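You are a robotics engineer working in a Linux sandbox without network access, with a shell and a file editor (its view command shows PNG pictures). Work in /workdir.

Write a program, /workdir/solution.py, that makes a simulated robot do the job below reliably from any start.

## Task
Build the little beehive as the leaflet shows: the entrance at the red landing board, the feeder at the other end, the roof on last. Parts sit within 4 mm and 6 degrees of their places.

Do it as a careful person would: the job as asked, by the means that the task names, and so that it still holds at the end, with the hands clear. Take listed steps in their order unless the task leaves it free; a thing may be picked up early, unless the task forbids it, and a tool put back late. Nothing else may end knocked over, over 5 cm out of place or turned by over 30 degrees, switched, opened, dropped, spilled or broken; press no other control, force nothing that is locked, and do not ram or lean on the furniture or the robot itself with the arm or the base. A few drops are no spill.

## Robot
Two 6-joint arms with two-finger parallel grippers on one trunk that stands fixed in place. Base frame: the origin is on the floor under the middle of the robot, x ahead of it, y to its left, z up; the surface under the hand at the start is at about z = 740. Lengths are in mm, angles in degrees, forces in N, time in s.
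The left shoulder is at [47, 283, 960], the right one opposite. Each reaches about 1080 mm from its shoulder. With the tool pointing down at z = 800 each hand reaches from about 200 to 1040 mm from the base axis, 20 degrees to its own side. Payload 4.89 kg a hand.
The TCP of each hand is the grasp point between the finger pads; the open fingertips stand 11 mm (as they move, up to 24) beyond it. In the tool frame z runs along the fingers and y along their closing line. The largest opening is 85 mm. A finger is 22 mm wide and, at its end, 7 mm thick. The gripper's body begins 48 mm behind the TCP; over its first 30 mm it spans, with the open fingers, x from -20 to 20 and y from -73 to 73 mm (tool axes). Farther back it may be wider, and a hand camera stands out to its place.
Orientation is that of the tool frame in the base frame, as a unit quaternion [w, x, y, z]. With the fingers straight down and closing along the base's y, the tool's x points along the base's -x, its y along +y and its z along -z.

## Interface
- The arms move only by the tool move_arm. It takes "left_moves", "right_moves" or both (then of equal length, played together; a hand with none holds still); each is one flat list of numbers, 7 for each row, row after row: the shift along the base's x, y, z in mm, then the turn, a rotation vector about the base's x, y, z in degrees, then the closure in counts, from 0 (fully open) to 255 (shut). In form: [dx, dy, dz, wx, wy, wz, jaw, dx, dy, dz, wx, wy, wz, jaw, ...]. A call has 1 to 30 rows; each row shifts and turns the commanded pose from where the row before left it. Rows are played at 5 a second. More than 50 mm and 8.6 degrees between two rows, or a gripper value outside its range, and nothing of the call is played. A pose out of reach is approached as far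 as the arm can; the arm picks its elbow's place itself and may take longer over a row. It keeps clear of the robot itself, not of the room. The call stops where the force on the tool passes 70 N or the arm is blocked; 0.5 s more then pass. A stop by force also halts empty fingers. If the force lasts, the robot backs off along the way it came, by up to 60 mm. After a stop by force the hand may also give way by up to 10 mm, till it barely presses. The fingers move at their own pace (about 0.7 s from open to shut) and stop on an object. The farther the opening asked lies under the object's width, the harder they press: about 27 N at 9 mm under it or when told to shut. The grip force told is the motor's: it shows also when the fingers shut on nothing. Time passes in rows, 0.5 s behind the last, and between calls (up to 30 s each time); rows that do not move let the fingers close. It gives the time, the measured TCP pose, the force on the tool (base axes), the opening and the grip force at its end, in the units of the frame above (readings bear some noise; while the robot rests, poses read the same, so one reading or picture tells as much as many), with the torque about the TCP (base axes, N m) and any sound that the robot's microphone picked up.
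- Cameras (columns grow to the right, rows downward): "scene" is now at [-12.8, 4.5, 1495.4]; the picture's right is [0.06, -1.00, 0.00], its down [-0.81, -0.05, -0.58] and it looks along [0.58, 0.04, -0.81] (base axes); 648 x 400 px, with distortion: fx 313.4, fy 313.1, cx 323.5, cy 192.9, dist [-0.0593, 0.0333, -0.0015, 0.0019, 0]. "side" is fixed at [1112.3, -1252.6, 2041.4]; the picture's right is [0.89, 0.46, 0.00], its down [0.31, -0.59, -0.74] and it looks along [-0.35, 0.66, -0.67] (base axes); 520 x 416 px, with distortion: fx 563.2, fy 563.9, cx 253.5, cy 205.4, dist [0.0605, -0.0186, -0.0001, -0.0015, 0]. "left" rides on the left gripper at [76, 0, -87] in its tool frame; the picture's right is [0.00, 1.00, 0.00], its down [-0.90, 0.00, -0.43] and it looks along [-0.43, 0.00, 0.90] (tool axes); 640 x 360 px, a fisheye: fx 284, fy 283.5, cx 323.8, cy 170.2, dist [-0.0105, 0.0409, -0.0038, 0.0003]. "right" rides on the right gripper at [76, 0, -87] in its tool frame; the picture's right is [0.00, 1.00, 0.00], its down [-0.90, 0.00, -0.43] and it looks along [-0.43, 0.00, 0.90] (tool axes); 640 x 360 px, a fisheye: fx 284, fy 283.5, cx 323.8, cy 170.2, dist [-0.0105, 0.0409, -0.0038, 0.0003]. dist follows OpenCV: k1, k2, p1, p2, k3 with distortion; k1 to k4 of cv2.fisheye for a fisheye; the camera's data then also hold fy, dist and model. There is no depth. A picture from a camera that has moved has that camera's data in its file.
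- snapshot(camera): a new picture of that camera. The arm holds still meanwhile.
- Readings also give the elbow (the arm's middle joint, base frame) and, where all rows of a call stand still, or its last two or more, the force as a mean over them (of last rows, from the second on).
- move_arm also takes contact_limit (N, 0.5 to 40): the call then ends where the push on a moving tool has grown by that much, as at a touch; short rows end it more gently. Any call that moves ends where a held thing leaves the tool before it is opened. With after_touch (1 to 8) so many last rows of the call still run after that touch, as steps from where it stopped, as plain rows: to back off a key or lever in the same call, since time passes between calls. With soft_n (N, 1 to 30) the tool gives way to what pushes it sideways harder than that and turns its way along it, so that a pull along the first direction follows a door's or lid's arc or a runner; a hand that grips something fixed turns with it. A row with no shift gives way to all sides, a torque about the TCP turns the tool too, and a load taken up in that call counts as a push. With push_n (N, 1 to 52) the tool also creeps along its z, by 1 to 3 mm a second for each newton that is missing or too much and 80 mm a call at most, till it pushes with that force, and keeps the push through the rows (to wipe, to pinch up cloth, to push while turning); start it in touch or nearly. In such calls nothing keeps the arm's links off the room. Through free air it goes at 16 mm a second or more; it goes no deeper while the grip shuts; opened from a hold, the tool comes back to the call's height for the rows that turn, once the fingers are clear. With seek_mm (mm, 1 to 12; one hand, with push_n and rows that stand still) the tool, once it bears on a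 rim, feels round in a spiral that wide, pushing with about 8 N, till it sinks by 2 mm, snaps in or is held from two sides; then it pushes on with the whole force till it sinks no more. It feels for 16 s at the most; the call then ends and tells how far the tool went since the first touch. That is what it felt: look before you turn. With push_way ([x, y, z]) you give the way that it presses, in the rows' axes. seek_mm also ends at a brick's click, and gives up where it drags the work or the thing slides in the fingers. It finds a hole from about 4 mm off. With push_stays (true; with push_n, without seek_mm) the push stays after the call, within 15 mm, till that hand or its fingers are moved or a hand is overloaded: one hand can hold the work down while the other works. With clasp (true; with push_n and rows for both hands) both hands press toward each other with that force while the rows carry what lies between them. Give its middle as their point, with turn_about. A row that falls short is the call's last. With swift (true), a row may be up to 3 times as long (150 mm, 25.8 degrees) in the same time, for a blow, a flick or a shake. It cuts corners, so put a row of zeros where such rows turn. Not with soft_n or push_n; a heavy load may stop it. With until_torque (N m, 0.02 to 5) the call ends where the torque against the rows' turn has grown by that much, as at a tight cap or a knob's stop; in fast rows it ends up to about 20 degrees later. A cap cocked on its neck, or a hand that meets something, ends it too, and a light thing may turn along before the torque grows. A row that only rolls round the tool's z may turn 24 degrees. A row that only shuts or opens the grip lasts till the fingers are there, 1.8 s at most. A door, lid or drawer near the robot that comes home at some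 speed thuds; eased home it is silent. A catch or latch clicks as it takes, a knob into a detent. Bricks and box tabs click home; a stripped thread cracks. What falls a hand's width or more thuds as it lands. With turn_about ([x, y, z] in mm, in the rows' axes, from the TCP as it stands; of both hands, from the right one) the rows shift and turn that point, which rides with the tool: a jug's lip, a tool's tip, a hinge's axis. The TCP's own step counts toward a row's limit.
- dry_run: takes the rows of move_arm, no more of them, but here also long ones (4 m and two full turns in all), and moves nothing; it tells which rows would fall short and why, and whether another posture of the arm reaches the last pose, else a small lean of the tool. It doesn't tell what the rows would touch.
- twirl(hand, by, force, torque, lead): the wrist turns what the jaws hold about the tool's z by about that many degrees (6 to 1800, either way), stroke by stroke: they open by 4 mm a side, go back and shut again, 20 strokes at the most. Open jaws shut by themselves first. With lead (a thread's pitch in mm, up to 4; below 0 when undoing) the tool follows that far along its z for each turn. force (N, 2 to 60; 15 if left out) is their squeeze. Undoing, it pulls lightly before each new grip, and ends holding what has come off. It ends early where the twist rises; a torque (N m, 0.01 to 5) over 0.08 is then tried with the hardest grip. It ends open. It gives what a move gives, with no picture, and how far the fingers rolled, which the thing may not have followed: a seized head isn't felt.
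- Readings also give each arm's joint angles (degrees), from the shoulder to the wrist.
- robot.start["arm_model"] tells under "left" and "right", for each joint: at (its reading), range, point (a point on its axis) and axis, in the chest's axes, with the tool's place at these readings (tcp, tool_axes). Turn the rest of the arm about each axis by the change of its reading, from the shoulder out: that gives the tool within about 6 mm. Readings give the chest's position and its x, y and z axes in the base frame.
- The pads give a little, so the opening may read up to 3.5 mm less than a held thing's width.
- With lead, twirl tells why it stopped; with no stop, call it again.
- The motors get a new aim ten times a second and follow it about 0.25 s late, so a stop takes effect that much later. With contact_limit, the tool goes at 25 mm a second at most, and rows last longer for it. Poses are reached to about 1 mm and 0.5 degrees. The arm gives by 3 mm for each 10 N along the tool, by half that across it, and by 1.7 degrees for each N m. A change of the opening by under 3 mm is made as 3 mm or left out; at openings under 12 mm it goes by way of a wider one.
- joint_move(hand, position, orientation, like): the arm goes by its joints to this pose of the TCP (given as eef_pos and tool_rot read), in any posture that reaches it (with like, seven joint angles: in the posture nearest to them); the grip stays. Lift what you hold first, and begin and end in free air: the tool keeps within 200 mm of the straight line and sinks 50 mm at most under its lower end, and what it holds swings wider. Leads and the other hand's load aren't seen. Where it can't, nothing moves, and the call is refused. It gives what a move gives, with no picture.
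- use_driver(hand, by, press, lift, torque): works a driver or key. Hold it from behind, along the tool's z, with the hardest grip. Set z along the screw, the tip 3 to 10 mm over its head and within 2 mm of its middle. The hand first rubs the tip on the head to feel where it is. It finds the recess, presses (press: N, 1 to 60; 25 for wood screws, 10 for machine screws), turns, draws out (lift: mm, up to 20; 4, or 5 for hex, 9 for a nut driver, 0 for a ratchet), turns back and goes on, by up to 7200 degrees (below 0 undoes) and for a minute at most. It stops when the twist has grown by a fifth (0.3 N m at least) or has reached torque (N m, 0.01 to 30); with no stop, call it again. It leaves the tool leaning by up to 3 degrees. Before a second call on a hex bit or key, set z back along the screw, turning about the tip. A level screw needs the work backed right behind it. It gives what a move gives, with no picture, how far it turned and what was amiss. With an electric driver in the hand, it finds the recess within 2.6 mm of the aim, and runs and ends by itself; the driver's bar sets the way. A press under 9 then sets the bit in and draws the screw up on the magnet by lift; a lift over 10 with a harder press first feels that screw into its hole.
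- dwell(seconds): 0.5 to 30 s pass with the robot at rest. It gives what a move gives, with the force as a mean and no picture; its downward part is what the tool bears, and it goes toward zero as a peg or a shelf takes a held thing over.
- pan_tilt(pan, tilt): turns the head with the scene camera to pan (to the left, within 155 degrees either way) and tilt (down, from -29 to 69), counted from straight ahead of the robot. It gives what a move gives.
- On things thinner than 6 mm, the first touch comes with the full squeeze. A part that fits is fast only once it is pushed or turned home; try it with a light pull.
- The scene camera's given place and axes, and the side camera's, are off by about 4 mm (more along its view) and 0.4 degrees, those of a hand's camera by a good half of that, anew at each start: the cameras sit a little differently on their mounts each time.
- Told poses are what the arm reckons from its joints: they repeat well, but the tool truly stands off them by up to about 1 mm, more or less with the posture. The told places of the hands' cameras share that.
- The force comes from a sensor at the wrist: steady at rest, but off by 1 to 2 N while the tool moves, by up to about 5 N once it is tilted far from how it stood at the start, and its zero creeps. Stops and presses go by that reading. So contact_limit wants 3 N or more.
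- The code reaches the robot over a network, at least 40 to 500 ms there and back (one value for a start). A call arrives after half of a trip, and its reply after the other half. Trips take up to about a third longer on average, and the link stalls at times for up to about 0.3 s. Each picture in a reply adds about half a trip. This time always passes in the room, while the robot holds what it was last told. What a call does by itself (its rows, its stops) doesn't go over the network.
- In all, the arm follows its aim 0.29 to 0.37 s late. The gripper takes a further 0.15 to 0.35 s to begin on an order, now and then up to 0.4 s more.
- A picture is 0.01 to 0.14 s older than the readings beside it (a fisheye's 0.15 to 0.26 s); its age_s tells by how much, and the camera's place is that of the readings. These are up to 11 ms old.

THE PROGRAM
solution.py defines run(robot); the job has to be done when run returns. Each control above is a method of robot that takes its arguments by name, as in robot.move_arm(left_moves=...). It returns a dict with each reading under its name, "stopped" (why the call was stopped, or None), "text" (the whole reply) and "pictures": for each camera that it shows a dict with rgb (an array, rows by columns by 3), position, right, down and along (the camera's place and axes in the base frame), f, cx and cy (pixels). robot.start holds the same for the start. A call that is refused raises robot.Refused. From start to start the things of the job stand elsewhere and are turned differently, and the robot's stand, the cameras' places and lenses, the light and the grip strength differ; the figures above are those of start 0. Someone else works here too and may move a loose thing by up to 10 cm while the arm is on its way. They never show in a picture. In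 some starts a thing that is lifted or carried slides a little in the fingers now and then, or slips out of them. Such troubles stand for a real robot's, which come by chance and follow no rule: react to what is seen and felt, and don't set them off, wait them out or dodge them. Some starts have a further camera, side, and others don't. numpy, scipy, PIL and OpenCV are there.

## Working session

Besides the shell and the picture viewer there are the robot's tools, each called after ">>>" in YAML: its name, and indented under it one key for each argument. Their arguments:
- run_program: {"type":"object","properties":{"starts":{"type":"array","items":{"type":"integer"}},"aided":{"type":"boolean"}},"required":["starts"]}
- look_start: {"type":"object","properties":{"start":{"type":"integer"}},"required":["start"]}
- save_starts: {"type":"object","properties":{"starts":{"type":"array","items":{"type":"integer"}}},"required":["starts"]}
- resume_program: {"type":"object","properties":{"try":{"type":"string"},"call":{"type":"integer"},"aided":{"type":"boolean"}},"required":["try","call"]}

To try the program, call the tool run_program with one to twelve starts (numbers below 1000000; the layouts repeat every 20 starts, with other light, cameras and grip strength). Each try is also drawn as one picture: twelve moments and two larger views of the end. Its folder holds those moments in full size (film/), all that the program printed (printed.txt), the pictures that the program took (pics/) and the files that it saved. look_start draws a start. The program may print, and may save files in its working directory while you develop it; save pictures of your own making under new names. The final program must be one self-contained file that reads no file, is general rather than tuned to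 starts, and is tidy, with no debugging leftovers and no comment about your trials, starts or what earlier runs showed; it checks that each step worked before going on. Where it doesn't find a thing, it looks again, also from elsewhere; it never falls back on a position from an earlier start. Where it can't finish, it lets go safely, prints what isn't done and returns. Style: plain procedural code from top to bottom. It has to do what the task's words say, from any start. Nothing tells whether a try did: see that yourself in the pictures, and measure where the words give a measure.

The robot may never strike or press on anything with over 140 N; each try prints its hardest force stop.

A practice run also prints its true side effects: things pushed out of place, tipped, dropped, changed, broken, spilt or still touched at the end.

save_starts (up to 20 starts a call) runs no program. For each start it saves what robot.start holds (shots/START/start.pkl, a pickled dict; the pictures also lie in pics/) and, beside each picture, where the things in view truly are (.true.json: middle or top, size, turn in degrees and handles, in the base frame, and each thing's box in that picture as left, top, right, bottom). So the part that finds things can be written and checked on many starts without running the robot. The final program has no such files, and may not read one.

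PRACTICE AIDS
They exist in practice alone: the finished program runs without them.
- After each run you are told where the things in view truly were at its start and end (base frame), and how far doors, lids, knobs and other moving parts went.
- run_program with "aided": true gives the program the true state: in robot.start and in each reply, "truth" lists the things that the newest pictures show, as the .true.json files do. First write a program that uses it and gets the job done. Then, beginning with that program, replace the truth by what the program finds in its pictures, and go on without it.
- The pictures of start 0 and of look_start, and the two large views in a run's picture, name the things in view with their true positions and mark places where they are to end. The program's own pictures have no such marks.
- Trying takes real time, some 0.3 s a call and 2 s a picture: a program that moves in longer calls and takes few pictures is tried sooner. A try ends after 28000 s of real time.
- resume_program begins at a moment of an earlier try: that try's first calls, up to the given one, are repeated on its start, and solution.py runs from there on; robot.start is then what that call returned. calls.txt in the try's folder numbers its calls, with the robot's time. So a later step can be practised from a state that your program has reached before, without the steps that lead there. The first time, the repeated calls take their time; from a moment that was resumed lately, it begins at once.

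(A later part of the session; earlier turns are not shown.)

```bash
cd /workdir && cat src/80_job.py
```

```text
# ---------------------------------------------------------------- taking and fitting a part

# The offsets of the tries at a seat, along the fingers' closing line and across it.
TRIALS = ((0, 0), (0, 0), (1.5, 0), (-1.5, 0), (0, 1.5), (0, -1.5), (0, 3), (0, -3))


def is_holding(hand, grip):
    return max(grip["width"] - 4.5, 0.5) < grip_width(hand) < grip["width"] + 3


def is_firm(part):
    grip = part["grip"]
    return is_holding(part["hand"], grip) and distance(part["pose"], inv(grip["pose"])) < grip["slack"]


def lose(part):
    """Forgets a part that is no longer where it was, and looks for it again."""
    last_seen = tool_pose(part["hand"]) @ part["pose"] if part["hand"] else part["pose"]
    THINGS[:] = all_but(part)
    search_for(part["kind"], last_seen)


def standoff(pose, grip):
    """Where the open hand stands to look at what it grips at this pose."""
    return with_room(pose @ shift(z=-grip["back"]), hand_boxes(WIDEST))


def grasp(hand, part, grip):
    """Looks at the part from the hand's standoff and grips it. True if it is held."""
    lean = 1.5 if lean_of(part["pose"]) > 1.5 or part["kind"] == "slide" else 0.1
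    height = 1.5 if loose_parts("hand") else 0.3
    measure(part, [look(hand)], (1.5, height, lean, 1), THINGS)
    if part["match"] <= 0.25:
        return False
    goal = part["pose"] @ grip["approach"]
    set_jaws(hand, grip["opening"])
    near = [goal @ shift(z=-grip["back"]), goal @ shift(z=-grip["depth"] - 4)]
    if not (move(hand, near, 25, 2) or move(hand, [goal], 4, 2, contact_limit=6)):
        x, _, z = (inv(tool_pose(hand)) @ goal)[:3, 3]
        set_jaws(hand, 0)
        move(hand, [part["pose"] @ pose for pose in grip["swing"]], 5, contact_limit=20)
        if is_holding(hand, grip):
            part.update(hand=hand, grip=grip, support=0, pose=shift(x, 0, z) @ inv(grip["pose"]))
            return True
        set_jaws(hand, grip["opening"])
    move(hand, near[:1], 15)
    return False


def take(hand, part, grip):
    """Goes to the part, grips it and lifts it. True if it is held."""
    if travel(hand, standoff(part["pose"] @ grip["approach"], grip), WIDEST):
        part.setdefault("missed by", []).append(hand)
        return False
    if grasp(hand, part, grip):
        part["home"] = tool_pose(hand) @ part["pose"]
        move(hand, [shift(z=25) @ tool_pose(hand)], 10, 1)
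        if is_holding(hand, grip):
            return True
    lose(part)
    return False


def align_by_lug(part, view):
    """Corrects the pose of a frame or of the feeder along its top bar, of which few edges tell. The bar's end is the
    first edge on the way out along the lug that lies below the camera."""
    if part["kind"] not in ("frame", "feeder"):
        return
    pose, (end, _, top) = pose_in(view, part), part["model"]["boxes"][:, :, 1].max(0)
    side, ways = np.sign(apply(inv(pose), eye_of(view)[:3, 3])[0]), np.arange(-10, 10, 0.25)
    points = np.stack(np.broadcast_arrays(side * (end + ways[:, None]), np.arange(-4, 5), top), -1)
    pixels = project(view, apply(pose, points))
    colours = sample(view["lab"], pixels).mean(1)
    strength = np.linalg.norm(colours[4:] - colours[:-4], axis=1)
    edges = ways[2:-3][(strength[:-1] > 8) & (strength[:-1] >= strength[1:])]
    if len(edges) and sample(colour_mask(view, KINDS[part["kind"]][1]), pixels[:8]).mean() > 0.4:
        part["pose"] = part["pose"] @ shift(side * edges[0])


def measure_held(part, view):
    """Measures the part in the fingers. It lies as before, unless the view clearly shows that it has slid down or
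    aside, or swung about the pads. The slide shows too few edges to tell more than the first."""
    def better(best, start, slips, spread, margin):
        poses = [pads @ slip @ inv(pads) @ start for slip in slips]
        support, pose = best_fit(part, poses, [view], spread, inv(start) @ pads)
        return (support, pose) if support > best[0] + margin else best

    gripped = inv(part["grip"]["pose"])
    pads = view["tool"] @ gripped @ part["grip"]["pads"]
    pads = inv(view["tool"]) @ shift(*pads[:3, 3]) @ turn(z=yaw_of(pads @ turn(z=90)) - 90)
    down = [shift(z=-way) for way in np.arange(0, part["grip"]["depth"] - 1, 4)]
    swings, aside = [turn(y=angle) for angle in range(-36, 37, 4)], [shift(way) for way in (-9, -4, 4, 9)]
    best = better((0, part["pose"]), part["pose"], [shift()], (0.3, 0.3, 0.4, 0.15, 0.3, 0.2), 0)
    best = better(best, gripped, down, (0.3, 0.3, 1.2, 0.15, 0.4, 0.2), 0.07)
    if part["kind"] != "slide":
        if best[0] < max(0.3, part["support"] - 0.12):
            best = better(best, best[1], swings, (1.5, 0.4, 3, 0.4, 1.5, 0.4), 0.15)
        best = better(best, best[1], aside, (1.5, 0.3, 1.5, 0.15, 0.6, 0.2), 0.13)
    part["support"], part["pose"] = best
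    align_by_lug(part, view)


def sight(part, base):
    """Measures the part in the fingers and the base below it. False if the base isn't there."""
    view = look(part["hand"])
    if is_holding(part["hand"], part["grip"]):
        measure_held(part, view)
    return adjust(base, [view])


def off_seat(part, base, seat):
    """How high the held part stands over its seat, and how far it leans from there."""
    pose, home = tool_pose(part["hand"]) @ part["pose"], base["pose"] @ seat
    return pose[2, 3] - home[2, 3], lean_of(pose @ inv(home))


def lower(part, base, seat, entry):
    """Brings the held part over its seat and lowers it there by feel. True once it is in."""
    def tool_at(height, x=0.0, y=0.0):
        return shift(z=height) @ base["pose"] @ seat @ shift(x, y) @ inv(part["pose"])

    hand, drop, closing = part["hand"], part["grip"]["drop"], yaw_of(part["grip"]["pads"] @ turn(z=90))
    off_wall = -12 if part["kind"] == "slide" and base is STATE["hive"] else 0
    top = base["model"]["boxes"][:, 2].max() - apply(seat, corners_of(part["model"]["boxes"]))[:, 2].min()
    travel(hand, tool_at(max(top, entry) + 30, y=off_wall))
    if not sight(part, base):
        return False
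    for offset in TRIALS @ turn(z=closing)[:2, :2].T:
        if is_firm(part):
            move(hand, [tool_at(entry + 12, y=off_wall / 2)], 10, 3, contact_limit=8)
            sight(part, base)
        if not is_firm(part):
            break
        move(hand, [tool_at(entry + 4, *offset)], 4, 2, contact_limit=8)
        move(hand, [tool_at(max(entry - 10, drop), *offset)], 1.5, 2, contact_limit=8)
        sight(part, base)
        height, lean = off_seat(part, base, seat)
        if is_holding(hand, part["grip"]) and height < max(entry - 5, drop + 2) and lean < 3:
            for force in (10, 18, 28):
                if height > drop + 8:
                    move(hand, [tool_at(drop + 4, *offset)], 5, contact_limit=force)
                move(hand, [tool_at(drop or -3, *offset)], 1.5, contact_limit=force)
                height, lean = off_seat(part, base, seat)
                if not drop + 2 <= height < drop + 10:
                    break
            if height < drop + 10:
                return True
        move(hand, [shift(z=max(entry + 18 - height, 3)) @ tool_pose(hand)], 10)
    return False


def let_go(part):
    hand, grip, gripping = part["hand"], part["grip"], tool_pose(part["hand"])
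    part.update(hand=None, pose=gripping @ part["pose"])
    set_jaws(hand, grip["width"] + RELEASE)
    move(hand, [gripping @ shift(z=-grip["back"]), standoff(gripping, grip)], 10)
    set_jaws(hand, WIDEST)


def put_back(part):
    """Sets a part that doesn't go in down where it was taken from."""
    hand, home = part["hand"], part["home"] @ inv(part["pose"])
    travel(hand, shift(z=100) @ home)
    move(hand, [shift(z=-2) @ home], 3, contact_limit=6)
    let_go(part)


def sits(part, base, seat, entry, views):
    """Checks in the views that the part is in its place: no higher or leaning pose may suit it clearly better."""
    part["pose"] = base["pose"] @ seat
    adjust(base, views)
    home, middle = base["pose"] @ seat, shift(*centre_of(part["model"]))
    support, part["pose"] = best_fit(part, [home], views, (0.8, 0.5, 0.7, 0.1, 0.2, 0.3), middle)
    amiss = [shift(z=up) @ home @ turn(y=tilt) for up in np.arange(6, min(entry, 30) + 4, 5) for tilt in (-4, 0, 4)]
    amiss_support, amiss_pose = best_fit(part, amiss, views, (0.8, 0.5, 1.5, 0.1, 1.2, 0.3), middle)
    if amiss_support > support + 0.1:
        support, part["pose"] = amiss_support, amiss_pose
    align_by_lug(part, views[0])
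    part["match"] = support * min(1.0, colour_share(part, KINDS[part["kind"]][1], views, THINGS) / 0.4)
    return part["match"] > 0.2 and distance(part["pose"], home) < 3.5


def deliver(part, base, seat, entry):
    """Fits the held part into its seat, lets go and checks it. True if it sits there."""
    hand = part["hand"]
    if not take_over(hand):
        return False
    for _ in range(2):
        if lower(part, base, seat, entry):
            let_go(part)
            views = [look(hand)]
            if sits(part, base, seat, entry, views):
                return True
            if sits(part, base, seat, entry, views + looks_around(hand, shift(*middle_of(part)))):
                return True
            if part["match"] <= 0.2:
                lose(part)
            return False
        if not is_holding(hand, part["grip"]):
            lose(part)
            return False
        if not is_firm(part):
            break
        STATE["hive"]["measured by"] = None
        measure_hive(hand)
    put_back(part)
    return False


def join_hive(part, seat):
    """Makes the seated part a piece of the hive's model."""
    hive, model = STATE["hive"], part["model"]
    ends = np.stack([apply(seat, model["boxes"][:, :, i]) for i in (0, 1)], 2)
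    edges = np.c_[apply(seat, model["edges"][:, :3]), model["edges"][:, 3:] @ seat[:3, :3].T]
    hive["model"] = {"boxes": np.vstack([hive["model"]["boxes"], np.sort(ends, 2)]),
                     "edges": np.vstack([hive["model"]["edges"], edges])}
    THINGS[:] = all_but(part)


# ---------------------------------------------------------------- passing a part from hand to hand

def hold_out(part, tool):
    """Makes the held part and its hand count as things that stand still, with the tool at this pose."""
    model = shape([], plain=hand_boxes(part["grip"]["opening"]))
    THINGS.append({"kind": "hand", "model": model, "pose": tool, "hand": None})
    part.update(hand=None, pose=tool @ part["pose"])


def hold_on(part, hand):
    """Makes the part that was held out count as held by this hand again."""
    part.update(hand=hand, pose=inv(THINGS.pop()["pose"]) @ part["pose"])


def way_to_accept(hand, part, seats):
    """The grip and the seat with which the hand can best take the part that is held out to it, or None."""
    grips = [grip for grip in grips_of(part["kind"]) if not grip["swing"]]
    found = ways([part], grips, STATE["hive"], seats, [STATE["hive"]], {hand: 0})
    return next(((grip, seat) for (_, _, grip, seat), _ in found), None)


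def meeting_pose(part, seats):
    """The tool pose in which the hand best holds the top of its part out to the other hand, or None."""
    giver, side = part["hand"], side_of(part["hand"])
    poses = [shift(520, 0, table_height() + 380) @ turn(z=yaw) @ turn(x=side * tilt) @ turn(z=roll)
             @ shift(*-centre_of(part["model"])) @ inv(part["pose"])
             for tilt, yaw, roll in product((45, 20, 70), (0, -30, 30, -60, 60), range(0, 360, 30))]
    for pose in sorted(poses, key=lambda pose: side * pose[1, 2] + pose[2, 2]):
        if side * pose[1, 2] < -0.4 and can_reach(giver, pose, THINGS) and room_around(giver, pose) > 15:
            hold_out(part, pose)
            way = way_to_accept(other_than(giver), part, seats)
            hold_on(part, giver)
            if way:
                return pose
    return None


def accept(hand, part, seats):
    """Measures the part that is held out, which may have swung about the pads, and grips it. Gives its seat, or None."""
    pads = inv(part["pose"]) @ THINGS[-1]["pose"] @ inv(part["grip"]["pose"]) @ part["grip"]["pads"]
    views = looks_around(hand, part["pose"] @ shift(z=part["model"]["boxes"][:, 2].max()))
    swung = [dict(part, pose=part["pose"] @ pads @ turn(y=angle) @ inv(pads)) for angle in range(-90, 91, 6)]
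    evidence = [(fit(trial, views, (4, 1.5, 5, 1, 2.5, 1), all_but(part), pads) - CHANCE).sum() for trial in swung]
    part["pose"] = swung[np.argmax(evidence)]["pose"]
    way = views and way_to_accept(hand, part, seats)
    if way and not travel(hand, standoff(part["pose"] @ way[0]["pose"], way[0]), WIDEST) and grasp(hand, part, way[0]):
        return way[1]
    return None


def withdraw(hand):
    move(hand, [tool_pose(hand) @ shift(z=-90)], 15)
    park(hand)


def hand_over(part, seats):
    """Passes the held part to the other hand, in a grip that suits one of the seats. Gives that seat, or None."""
    giver, taker, grip = part["hand"], other_than(part["hand"]), part["grip"]
    for _ in range(3):
        pose = meeting_pose(part, seats)
        if pose is None or travel(giver, pose) or not is_holding(giver, grip):
            break
        hold_out(part, tool_pose(giver))
        STATE["working"] = taker
        seat = accept(taker, part, seats)
        if seat is not None:
            THINGS.pop()
            set_jaws(giver, grip["opening"])
            withdraw(giver)
            part["home"] = with_room(at_height(shift(*part["home"][:3, 3]), table_height() + 20), part["model"]["boxes"])
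            return seat
        withdraw(taker)
        hold_on(part, giver)
        STATE["working"] = giver
    (put_back if is_holding(giver, grip) else lose)(part)
    return None


# ---------------------------------------------------------------- the job

def lying_slides():
    return [slide for slide in loose_parts("slide") if lean_of(slide["pose"]) > 10]


def pick_up_slide():
    """A lying slide can only be taken by its edges. Takes it so, on its way to the holder where it will stand."""
    for rack in loose_parts("post rack"):
        for _ in range(3):
            obstacles = [thing for thing in THINGS if thing["kind"] not in ("post", "slide")]
            burden = {hand: sum(crossing(other_than(hand), post["pose"]) for post in loose_parts("post"))
                      for hand in free_hands()}
            option = choose(lying_slides(), edge_grips(), rack, [turn(z=90), turn(z=-90)], obstacles, burden)
            if option:
                hand, slide, grip, slide["seat"] = option
                take(hand, slide, grip)


def stand_slide():
    """Stands a slide that is held by its edges in its holder."""
    for slide in [thing for thing in THINGS if thing["hand"]]:
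        if deliver(slide, loose_parts("post rack")[0], slide["seat"], 20):
            slide["pose"] = slide["pose"] @ turn(x=3.5)  # it leans toward its tab


def free_both_hands():
    for part in [thing for thing in THINGS if thing["hand"]]:
        if take_over(part["hand"]):
            put_back(part)


def fetch(parts, seats):
    """Brings one of the parts into a hand that can fit it, if need be by way of the other hand.
    Gives the part and the seat that suits its grip, or None."""
    hive, part = STATE["hive"], parts[0]
    option = choose(parts, grips_of(part["kind"]), hive, seats, unlike(part["kind"]))
    if option:
        hand, part, grip, seat = option
        measure_hive(hand)
        return (part, seat) if take(hand, part, grip) else None
    free_both_hands()
    option = choose([part], rough_grips(part), part, [shift()], all_but(part))
    if option:
        hand, _, grip, _ = option
        measure_hive(other_than(hand))
        seat = hand_over(part, seats) if take_over(hand) and take(hand, part, grip) else None
        return None if seat is None else (part, seat)
    if not part.pop("strayed", False):
        lose(part)
    return None


def fit_part(kind, seat):
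    """Fits a part of this kind into its seat in the hive, trying anew after each mishap. True if it sits there."""
    hive, (entry, turns) = STATE["hive"], FITS[kind]
    for _ in range(9):
        if kind == "slide":
            pick_up_slide()
        if kind != "post":
            stand_slide()
        if not loose_parts(kind) and not search_for(kind):
            return False
        parts = loose_parts(kind)
        in_the_way = [part for part in parts if distance(part["pose"], hive["pose"] @ seat) < 60]
        strays = [part for part in parts if part.get("strayed")]
        held = fetch(in_the_way or strays or parts, [seat @ turn(z=yaw) for yaw in turns])
        if held and deliver(held[0], hive, held[1], entry):
            join_hive(*held)
            return True
        hive["measured by"] = None
    return False


def build_hive():
    """Works through the leaflet's steps. Gives those that are left undone."""
    STATE["hive"] = first_sight()
    if not STATE["hive"]:
        return STEPS
    THINGS.append(STATE["hive"])
    survey()
    pick_up_slide()
    done = 0
    while done < len(STEPS) and fit_part(*STEPS[done]):
        done += 1
    free_both_hands()
    park(STATE["working"])
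    return STEPS[done:]


def run(robot):
    begin(robot)
    left = build_hive()
    print("Not fitted: " + ", ".join(kind for kind, _ in left) if left else "The hive is built.")
```

```bash
cd /workdir && python3 - <<'E'
from PIL import Image, ImageDraw
import glob
S=[240,241,242,245,248,251,252,254,256,258,259]
W=Image.new('RGB',(640*3,400*4),'white')
for i,s in enumerate(S):
    im=Image.open(f'runs/032_start{s}/film.png').convert('RGB')
    if i==0: print(im.size)
    c=im.crop((0,600,640,1000))
    ImageDraw.Draw(c).text((5,380),str(s),fill='red')
    W.paste(c,((i%3)*640,(i//3)*400))
W.save('dev/end032_a.png')
E
```

```text
(1280, 1000)
```

View /workdir/dev/end032_a.png

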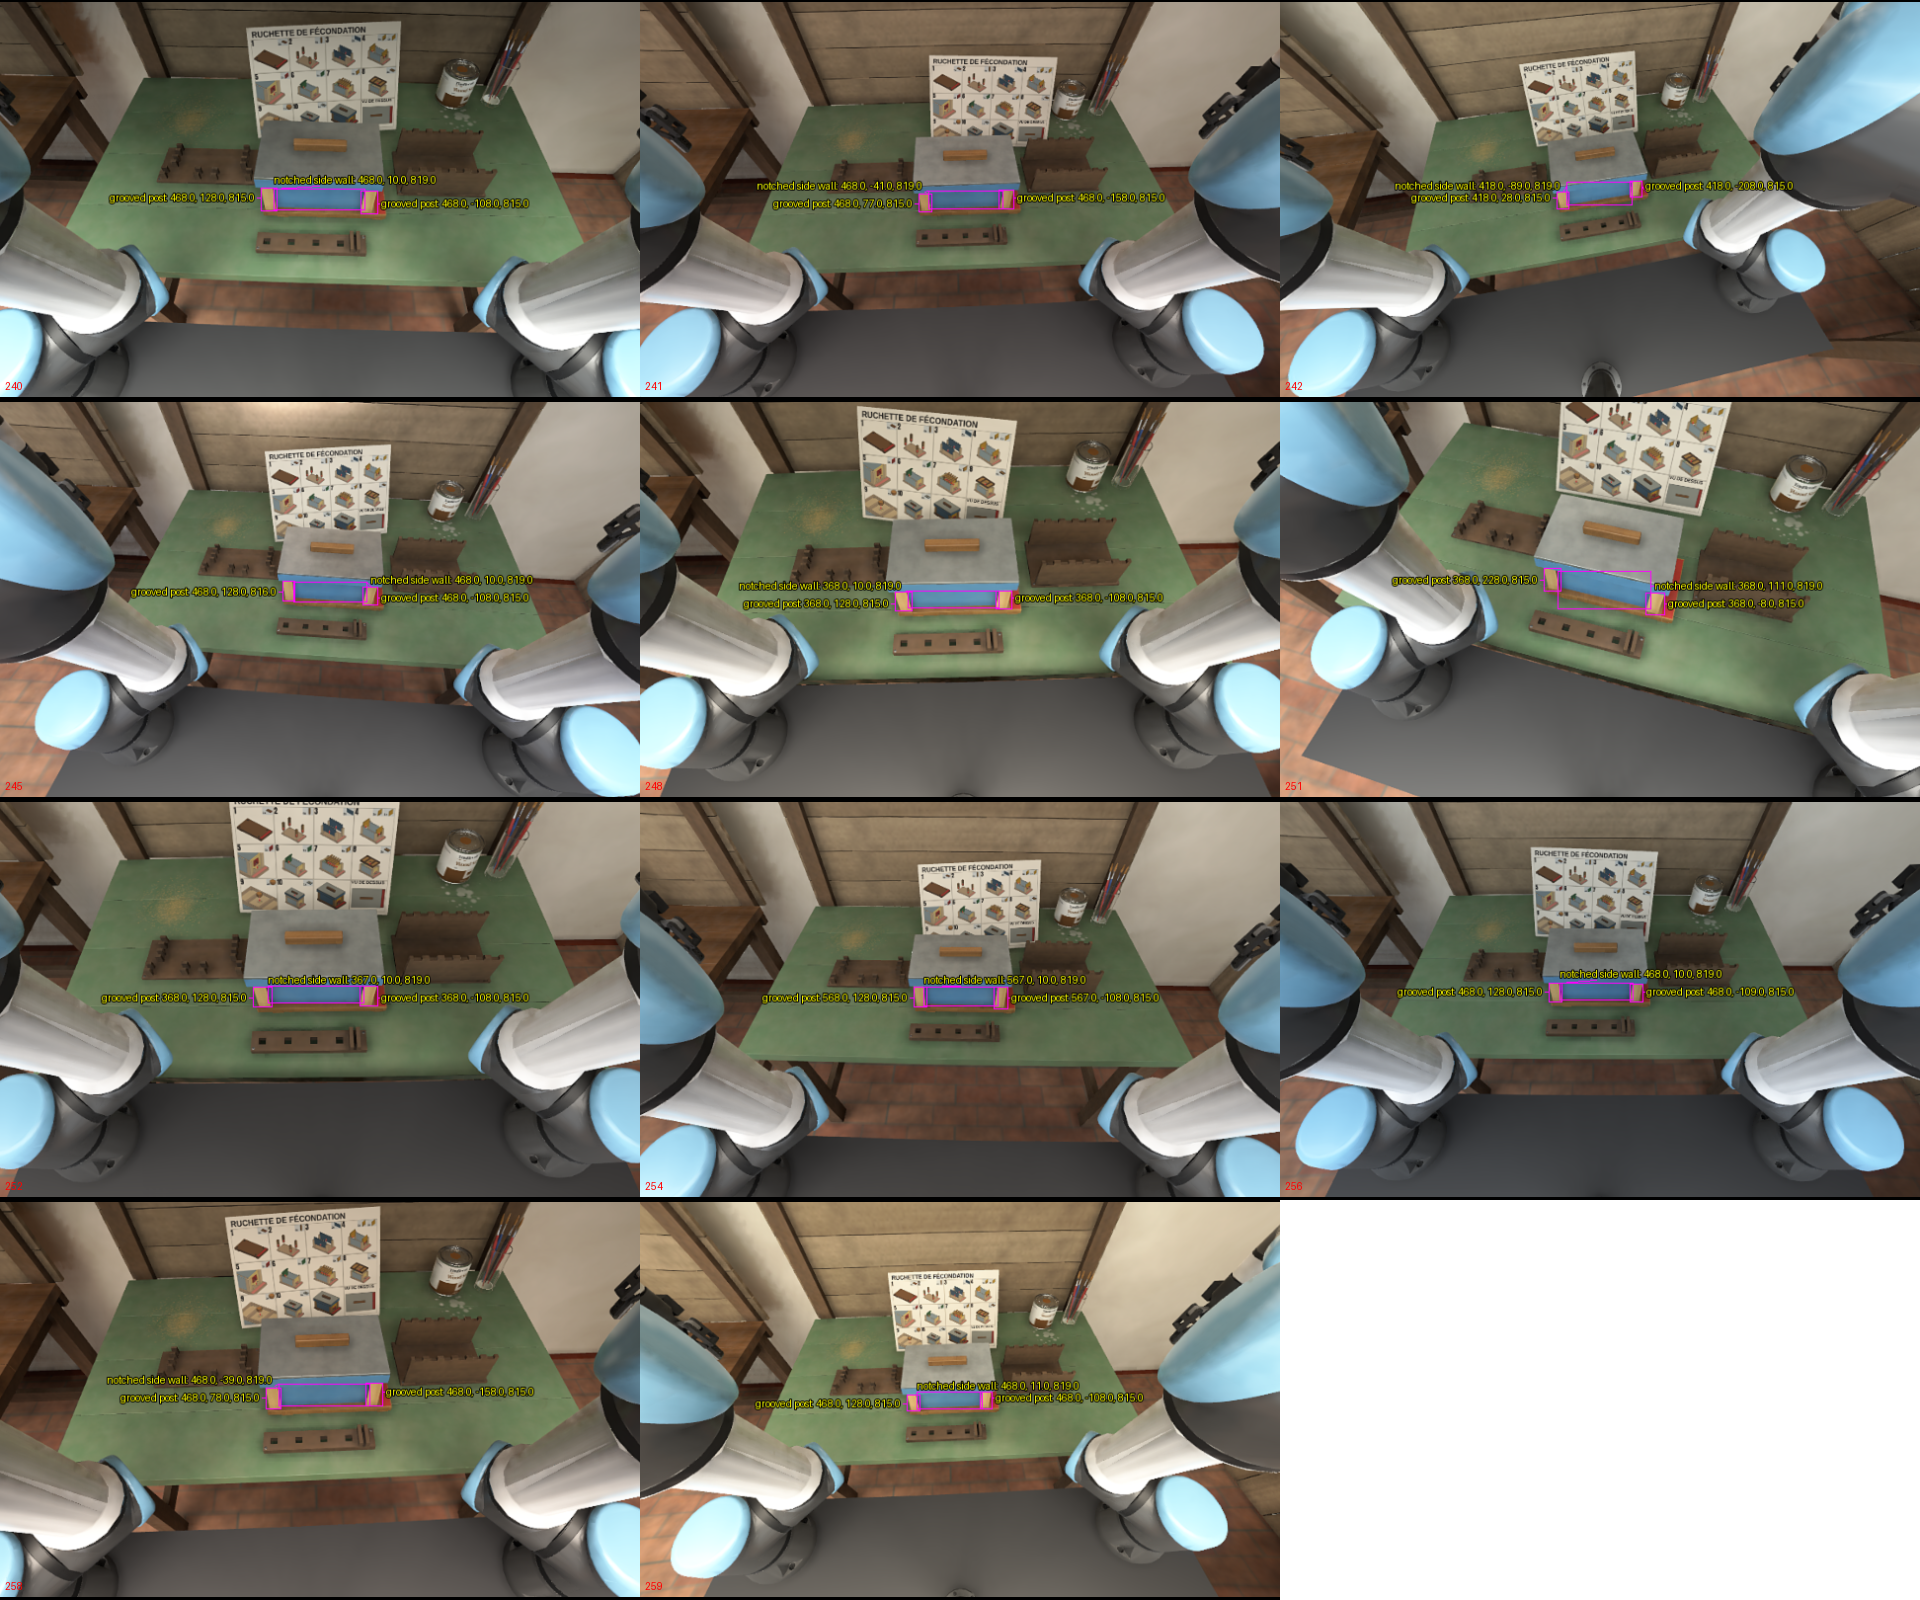

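```bash
cd /workdir && python3 - <<'E'
from PIL import Image, ImageDraw
import glob,os
S=[240,241,242,245,248,251,252,254,256,258,259]
W=Image.new('RGB',(320*6,180*11),'white')
for i,s in enumerate(S):
    fs=sorted(glob.glob(f'runs/032_start{s}/pics/*.png'),key=lambda f:int(os.path.basename(f).split('_')[0]))
    for j,f in enumerate(fs[-10:-4]):
        im=Image.open(f).convert('RGB').resize((320,180))
        ImageDraw.Draw(im).text((5,5),f'{s} {os.path.basename(f)}',fill='red')
        W.paste(im,(j*320,i*180))
W.save('dev/end032_b.png')
E
```

```text
(no output)
```

View /workdir/dev/end032_b.png

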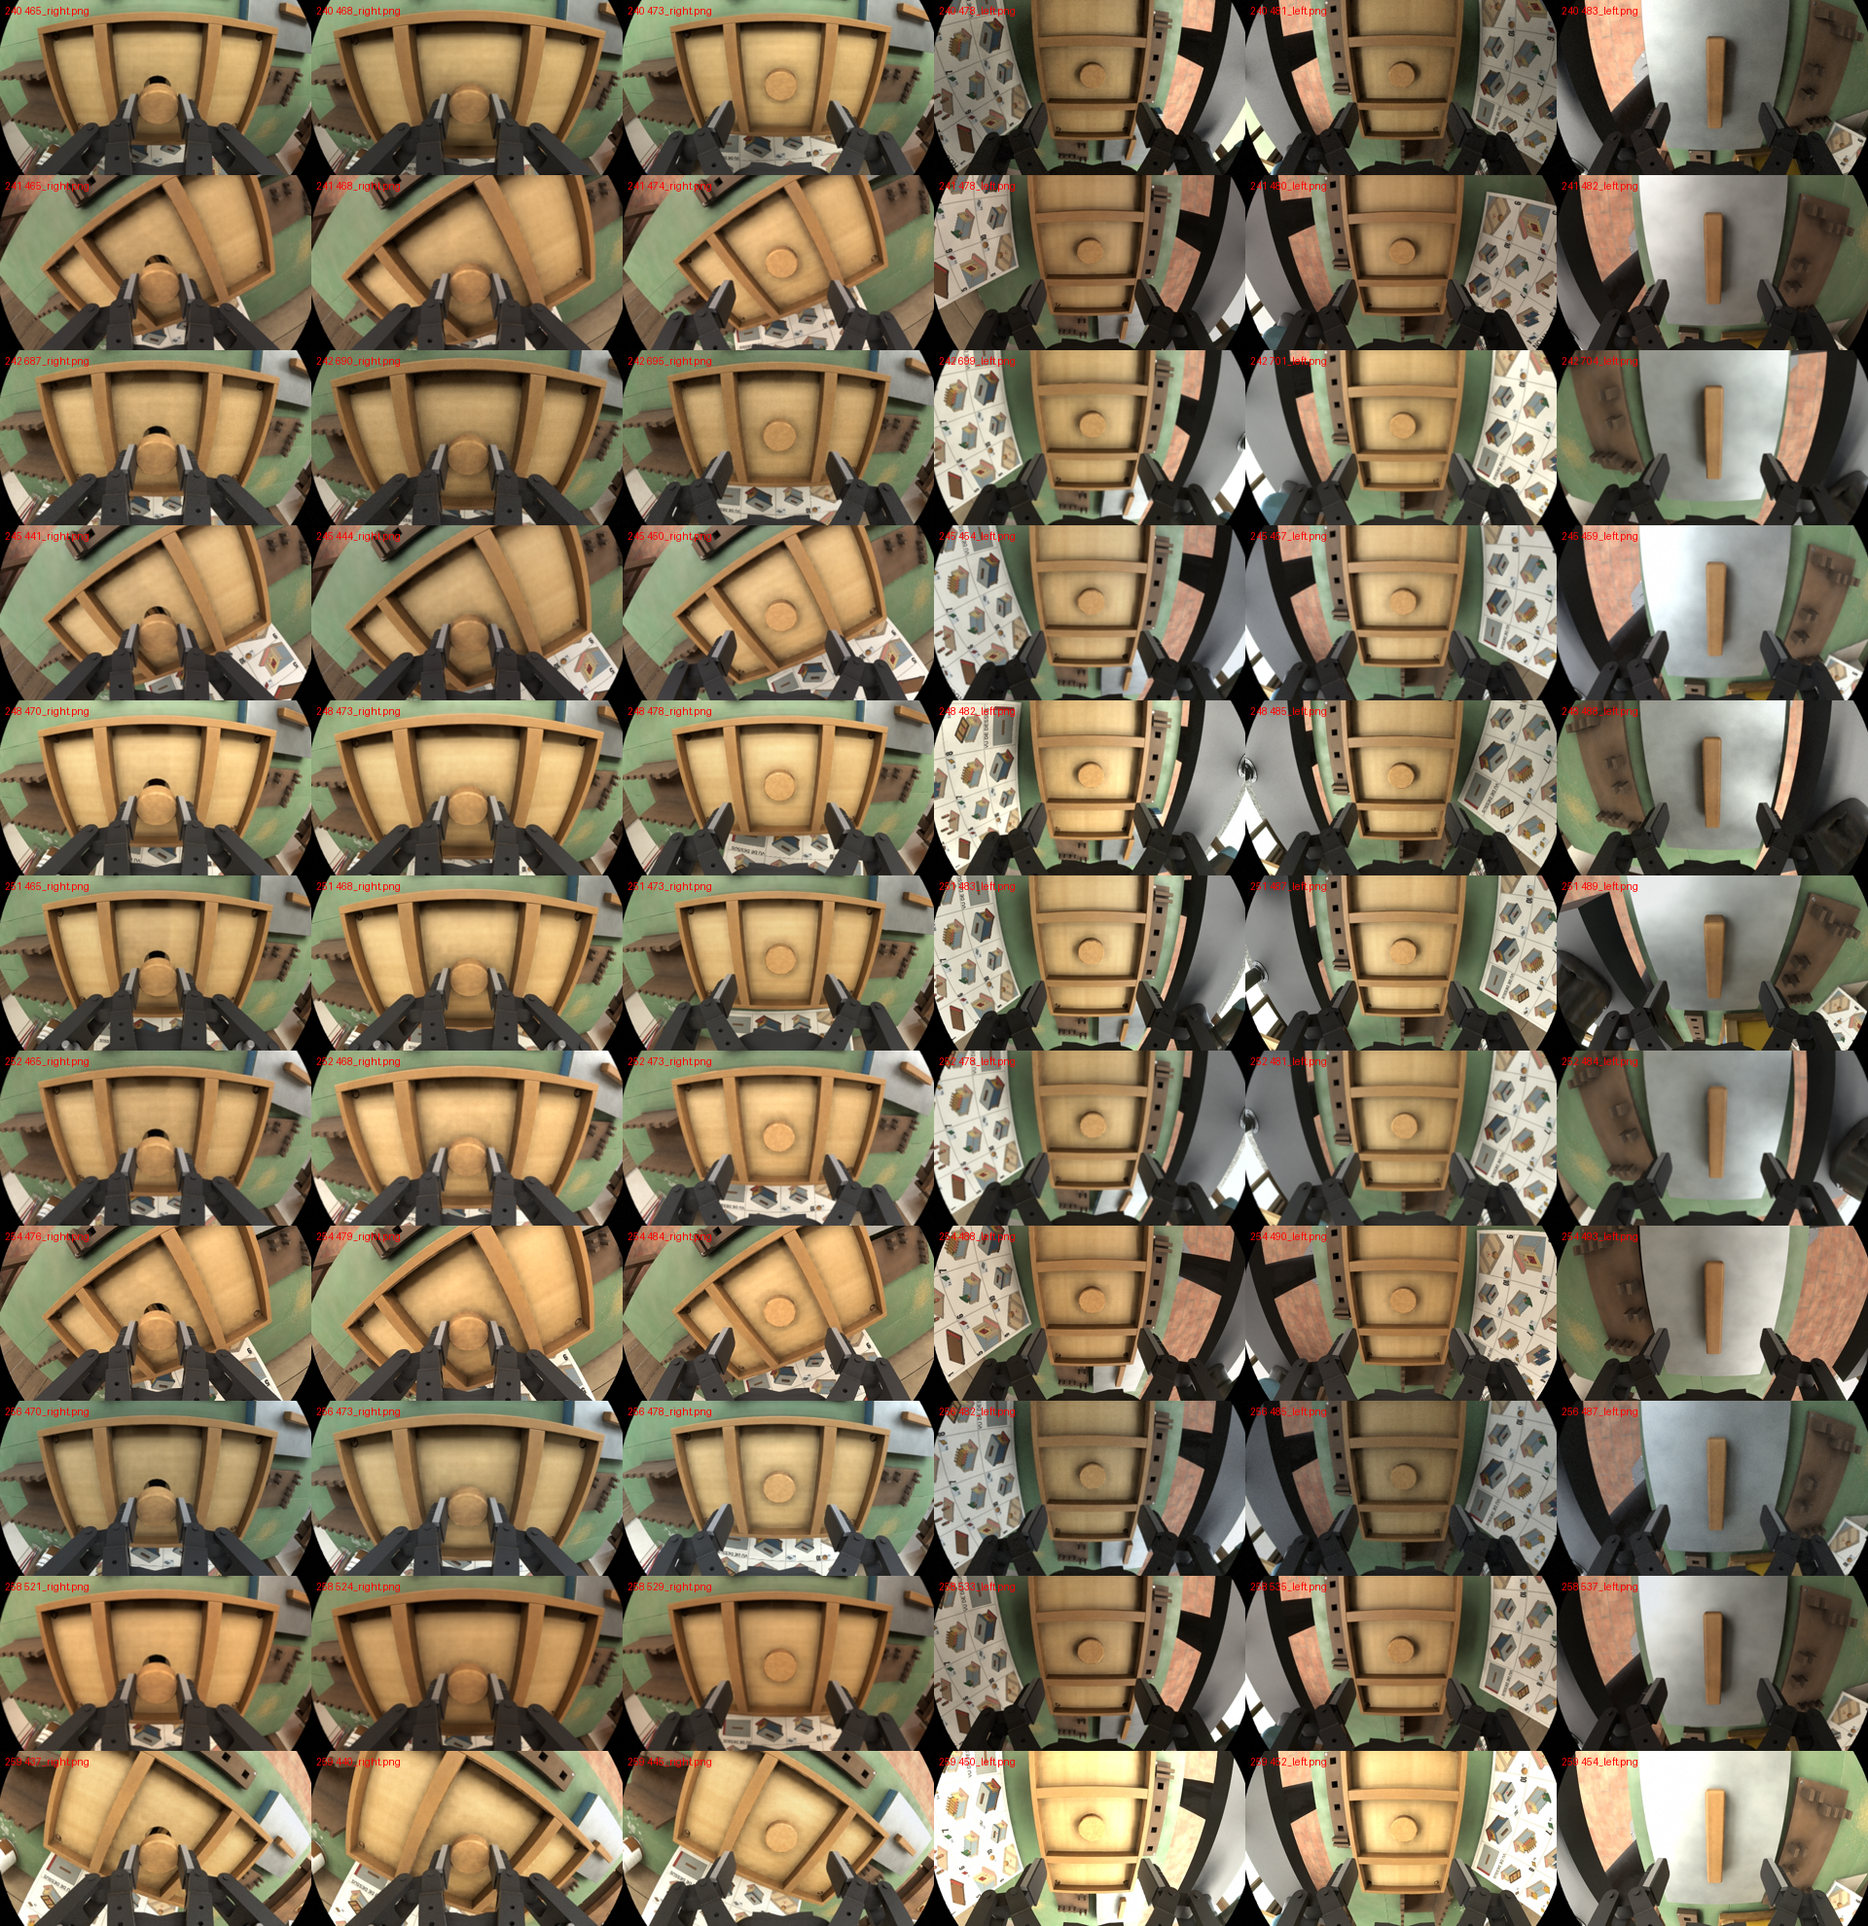

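```bash
cd /workdir && cat > dev/sheet.py <<'E'
import sys,glob,os
from PIL import Image, ImageDraw
run,a,b,out=sys.argv[1],int(sys.argv[2]),int(sys.argv[3]),sys.argv[4]
w=int(sys.argv[5]) if len(sys.argv)>5 else 192
fs=sorted(glob.glob(f'runs/{run}/pics/*.png'),key=lambda f:int(os.path.basename(f).split('_')[0]))
fs=[f for f in fs if a<=int(os.path.basename(f).split('_')[0])<=b]
n=1920//w; h=w*9//16
W=Image.new('RGB',(w*n,h*((len(fs)+n-1)//n)),'white')
for i,f in enumerate(fs):
    im=Image.open(f).convert('RGB').resize((w,h),Image.LANCZOS)
    d=ImageDraw.Draw(im); d.rectangle((0,0,60,11),fill='black'); d.text((1,0),os.path.basename(f)[:-4],fill='yellow')
    W.paste(im,((i%n)*w,(i//n)*h))
W.save(out); print(len(fs),W.size)
E
for s in 240 241 242 245 248 249 251 252 254 256 258 259; do echo $s $(ls runs/032_start$s/pics/*.png | wc -l) $(tail -1 runs/032_start$s/calls.txt); done
python3 dev/sheet.py 032_start242 0 9999 dev/s242.png 160
```

```text
240 121 453 1212.6 s move_arm
241 121 451 1273.3 s move_arm
242 195 665 1745.5 s move_arm
245 116 429 1003.9 s move_arm
248 127 457 1134.3 s move_arm
249 160 505 1709.7 s move_arm
251 121 457 1144.2 s move_arm
252 121 453 1098.8 s move_arm
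254 125 463 1069.1 s move_arm
256 126 456 1102.0 s move_arm
258 143 504 1297.3 s move_arm
259 116 424 1013.1 s move_arm
195 (1920, 1530)
```

View /workdir/dev/s242.png

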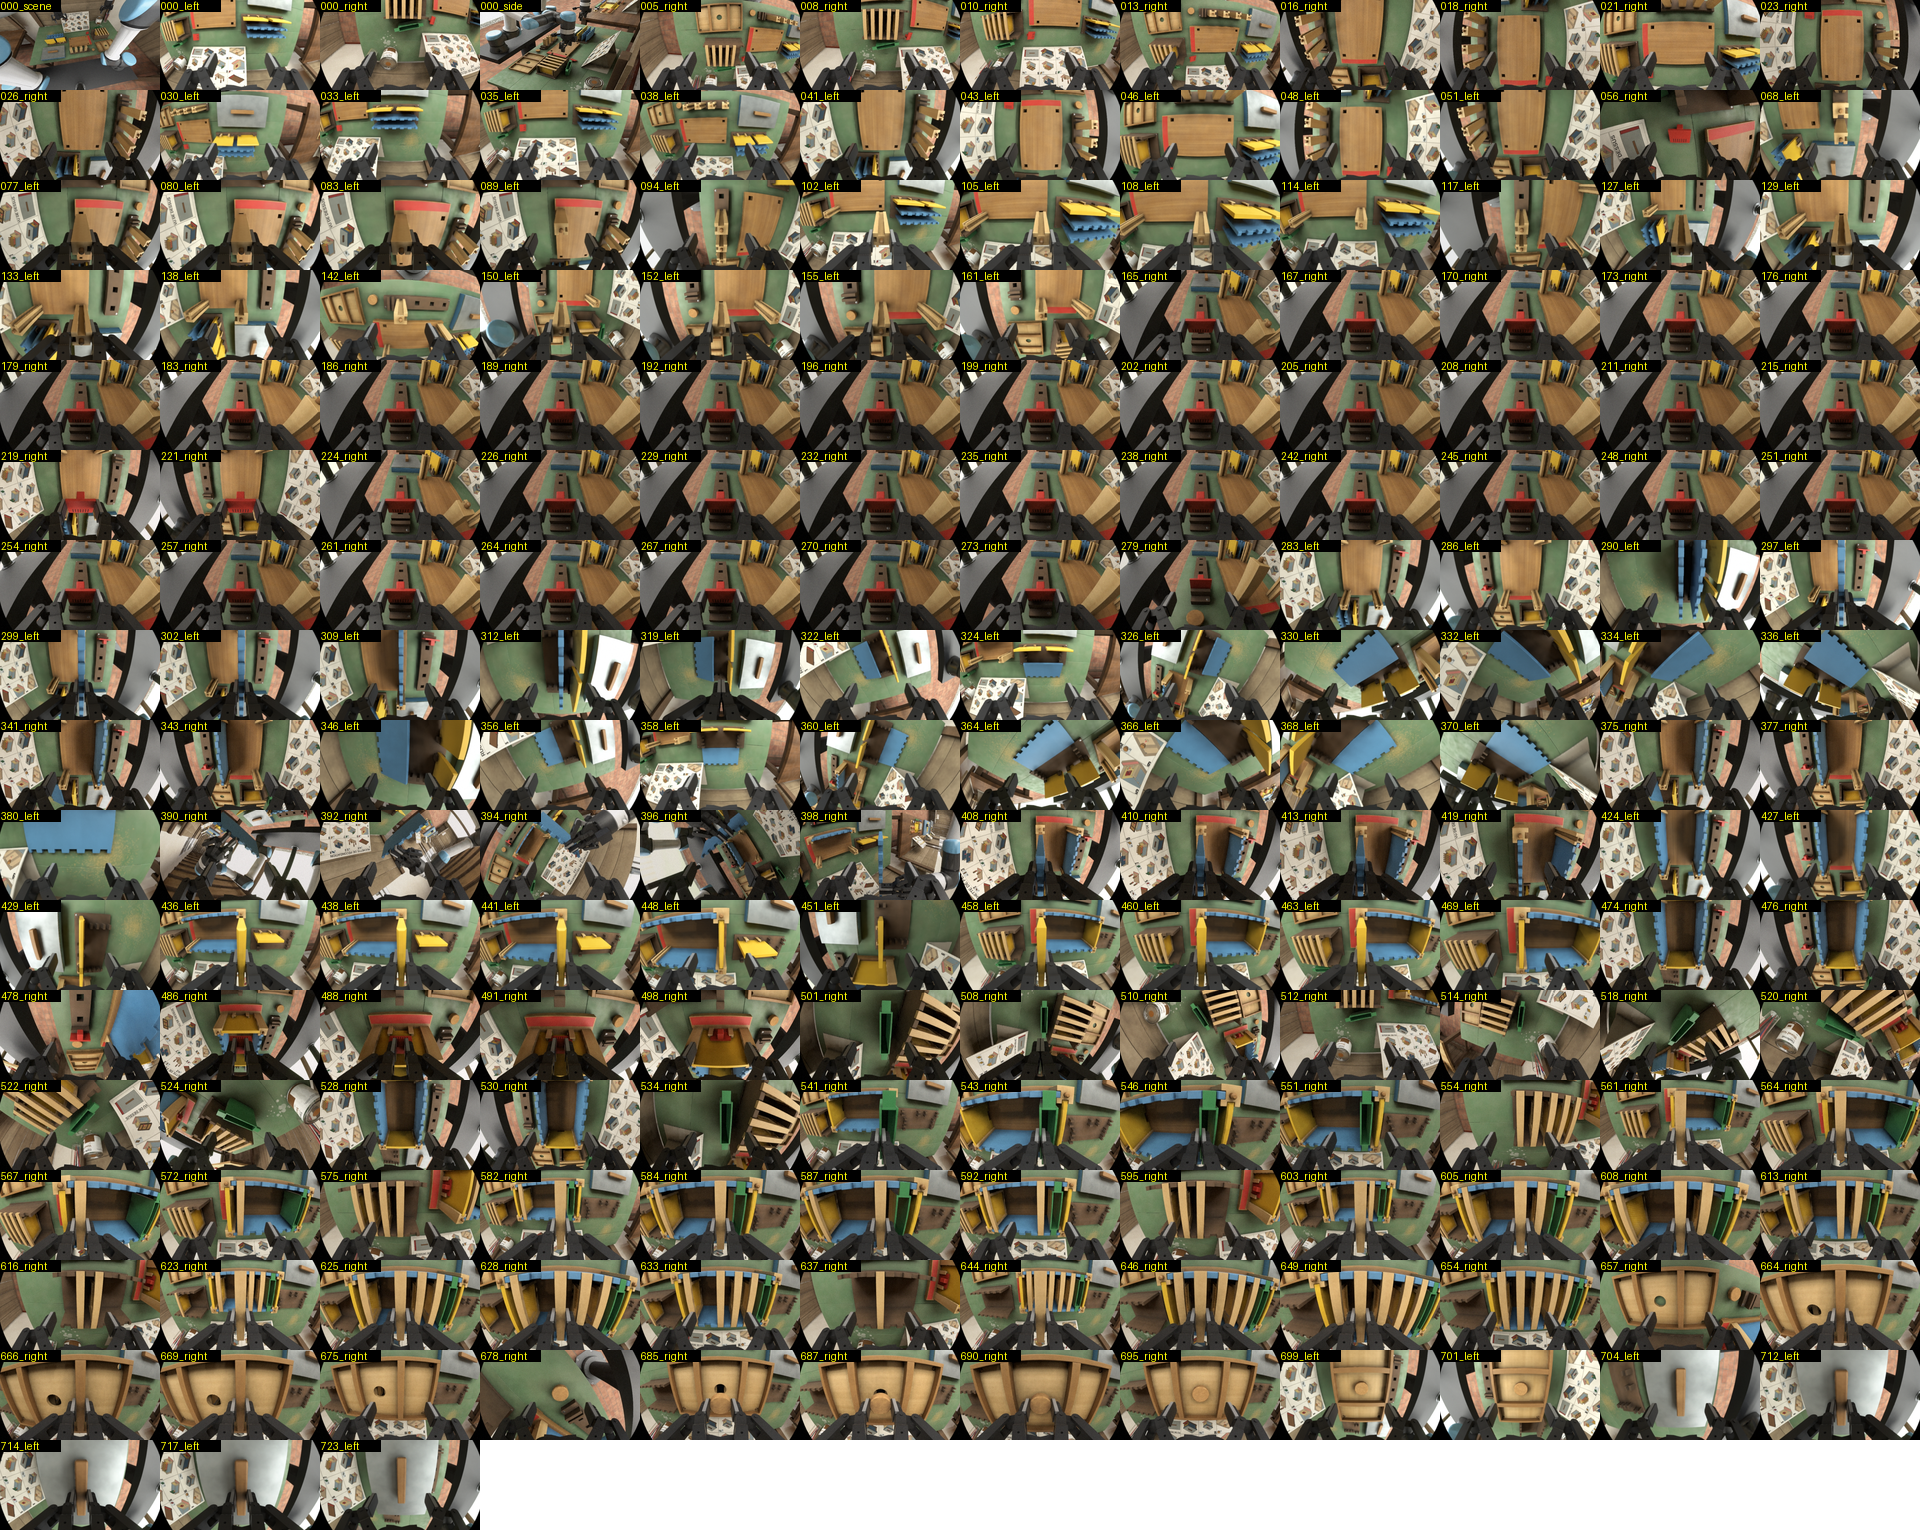

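```bash
cd /workdir && python3 dev/sheet.py 032_start258 0 9999 dev/s258.png 160; python3 dev/sheet.py 032_start249 0 9999 dev/s249.png 160
```

```text
143 (1920, 1080)
160 (1920, 1260)
```

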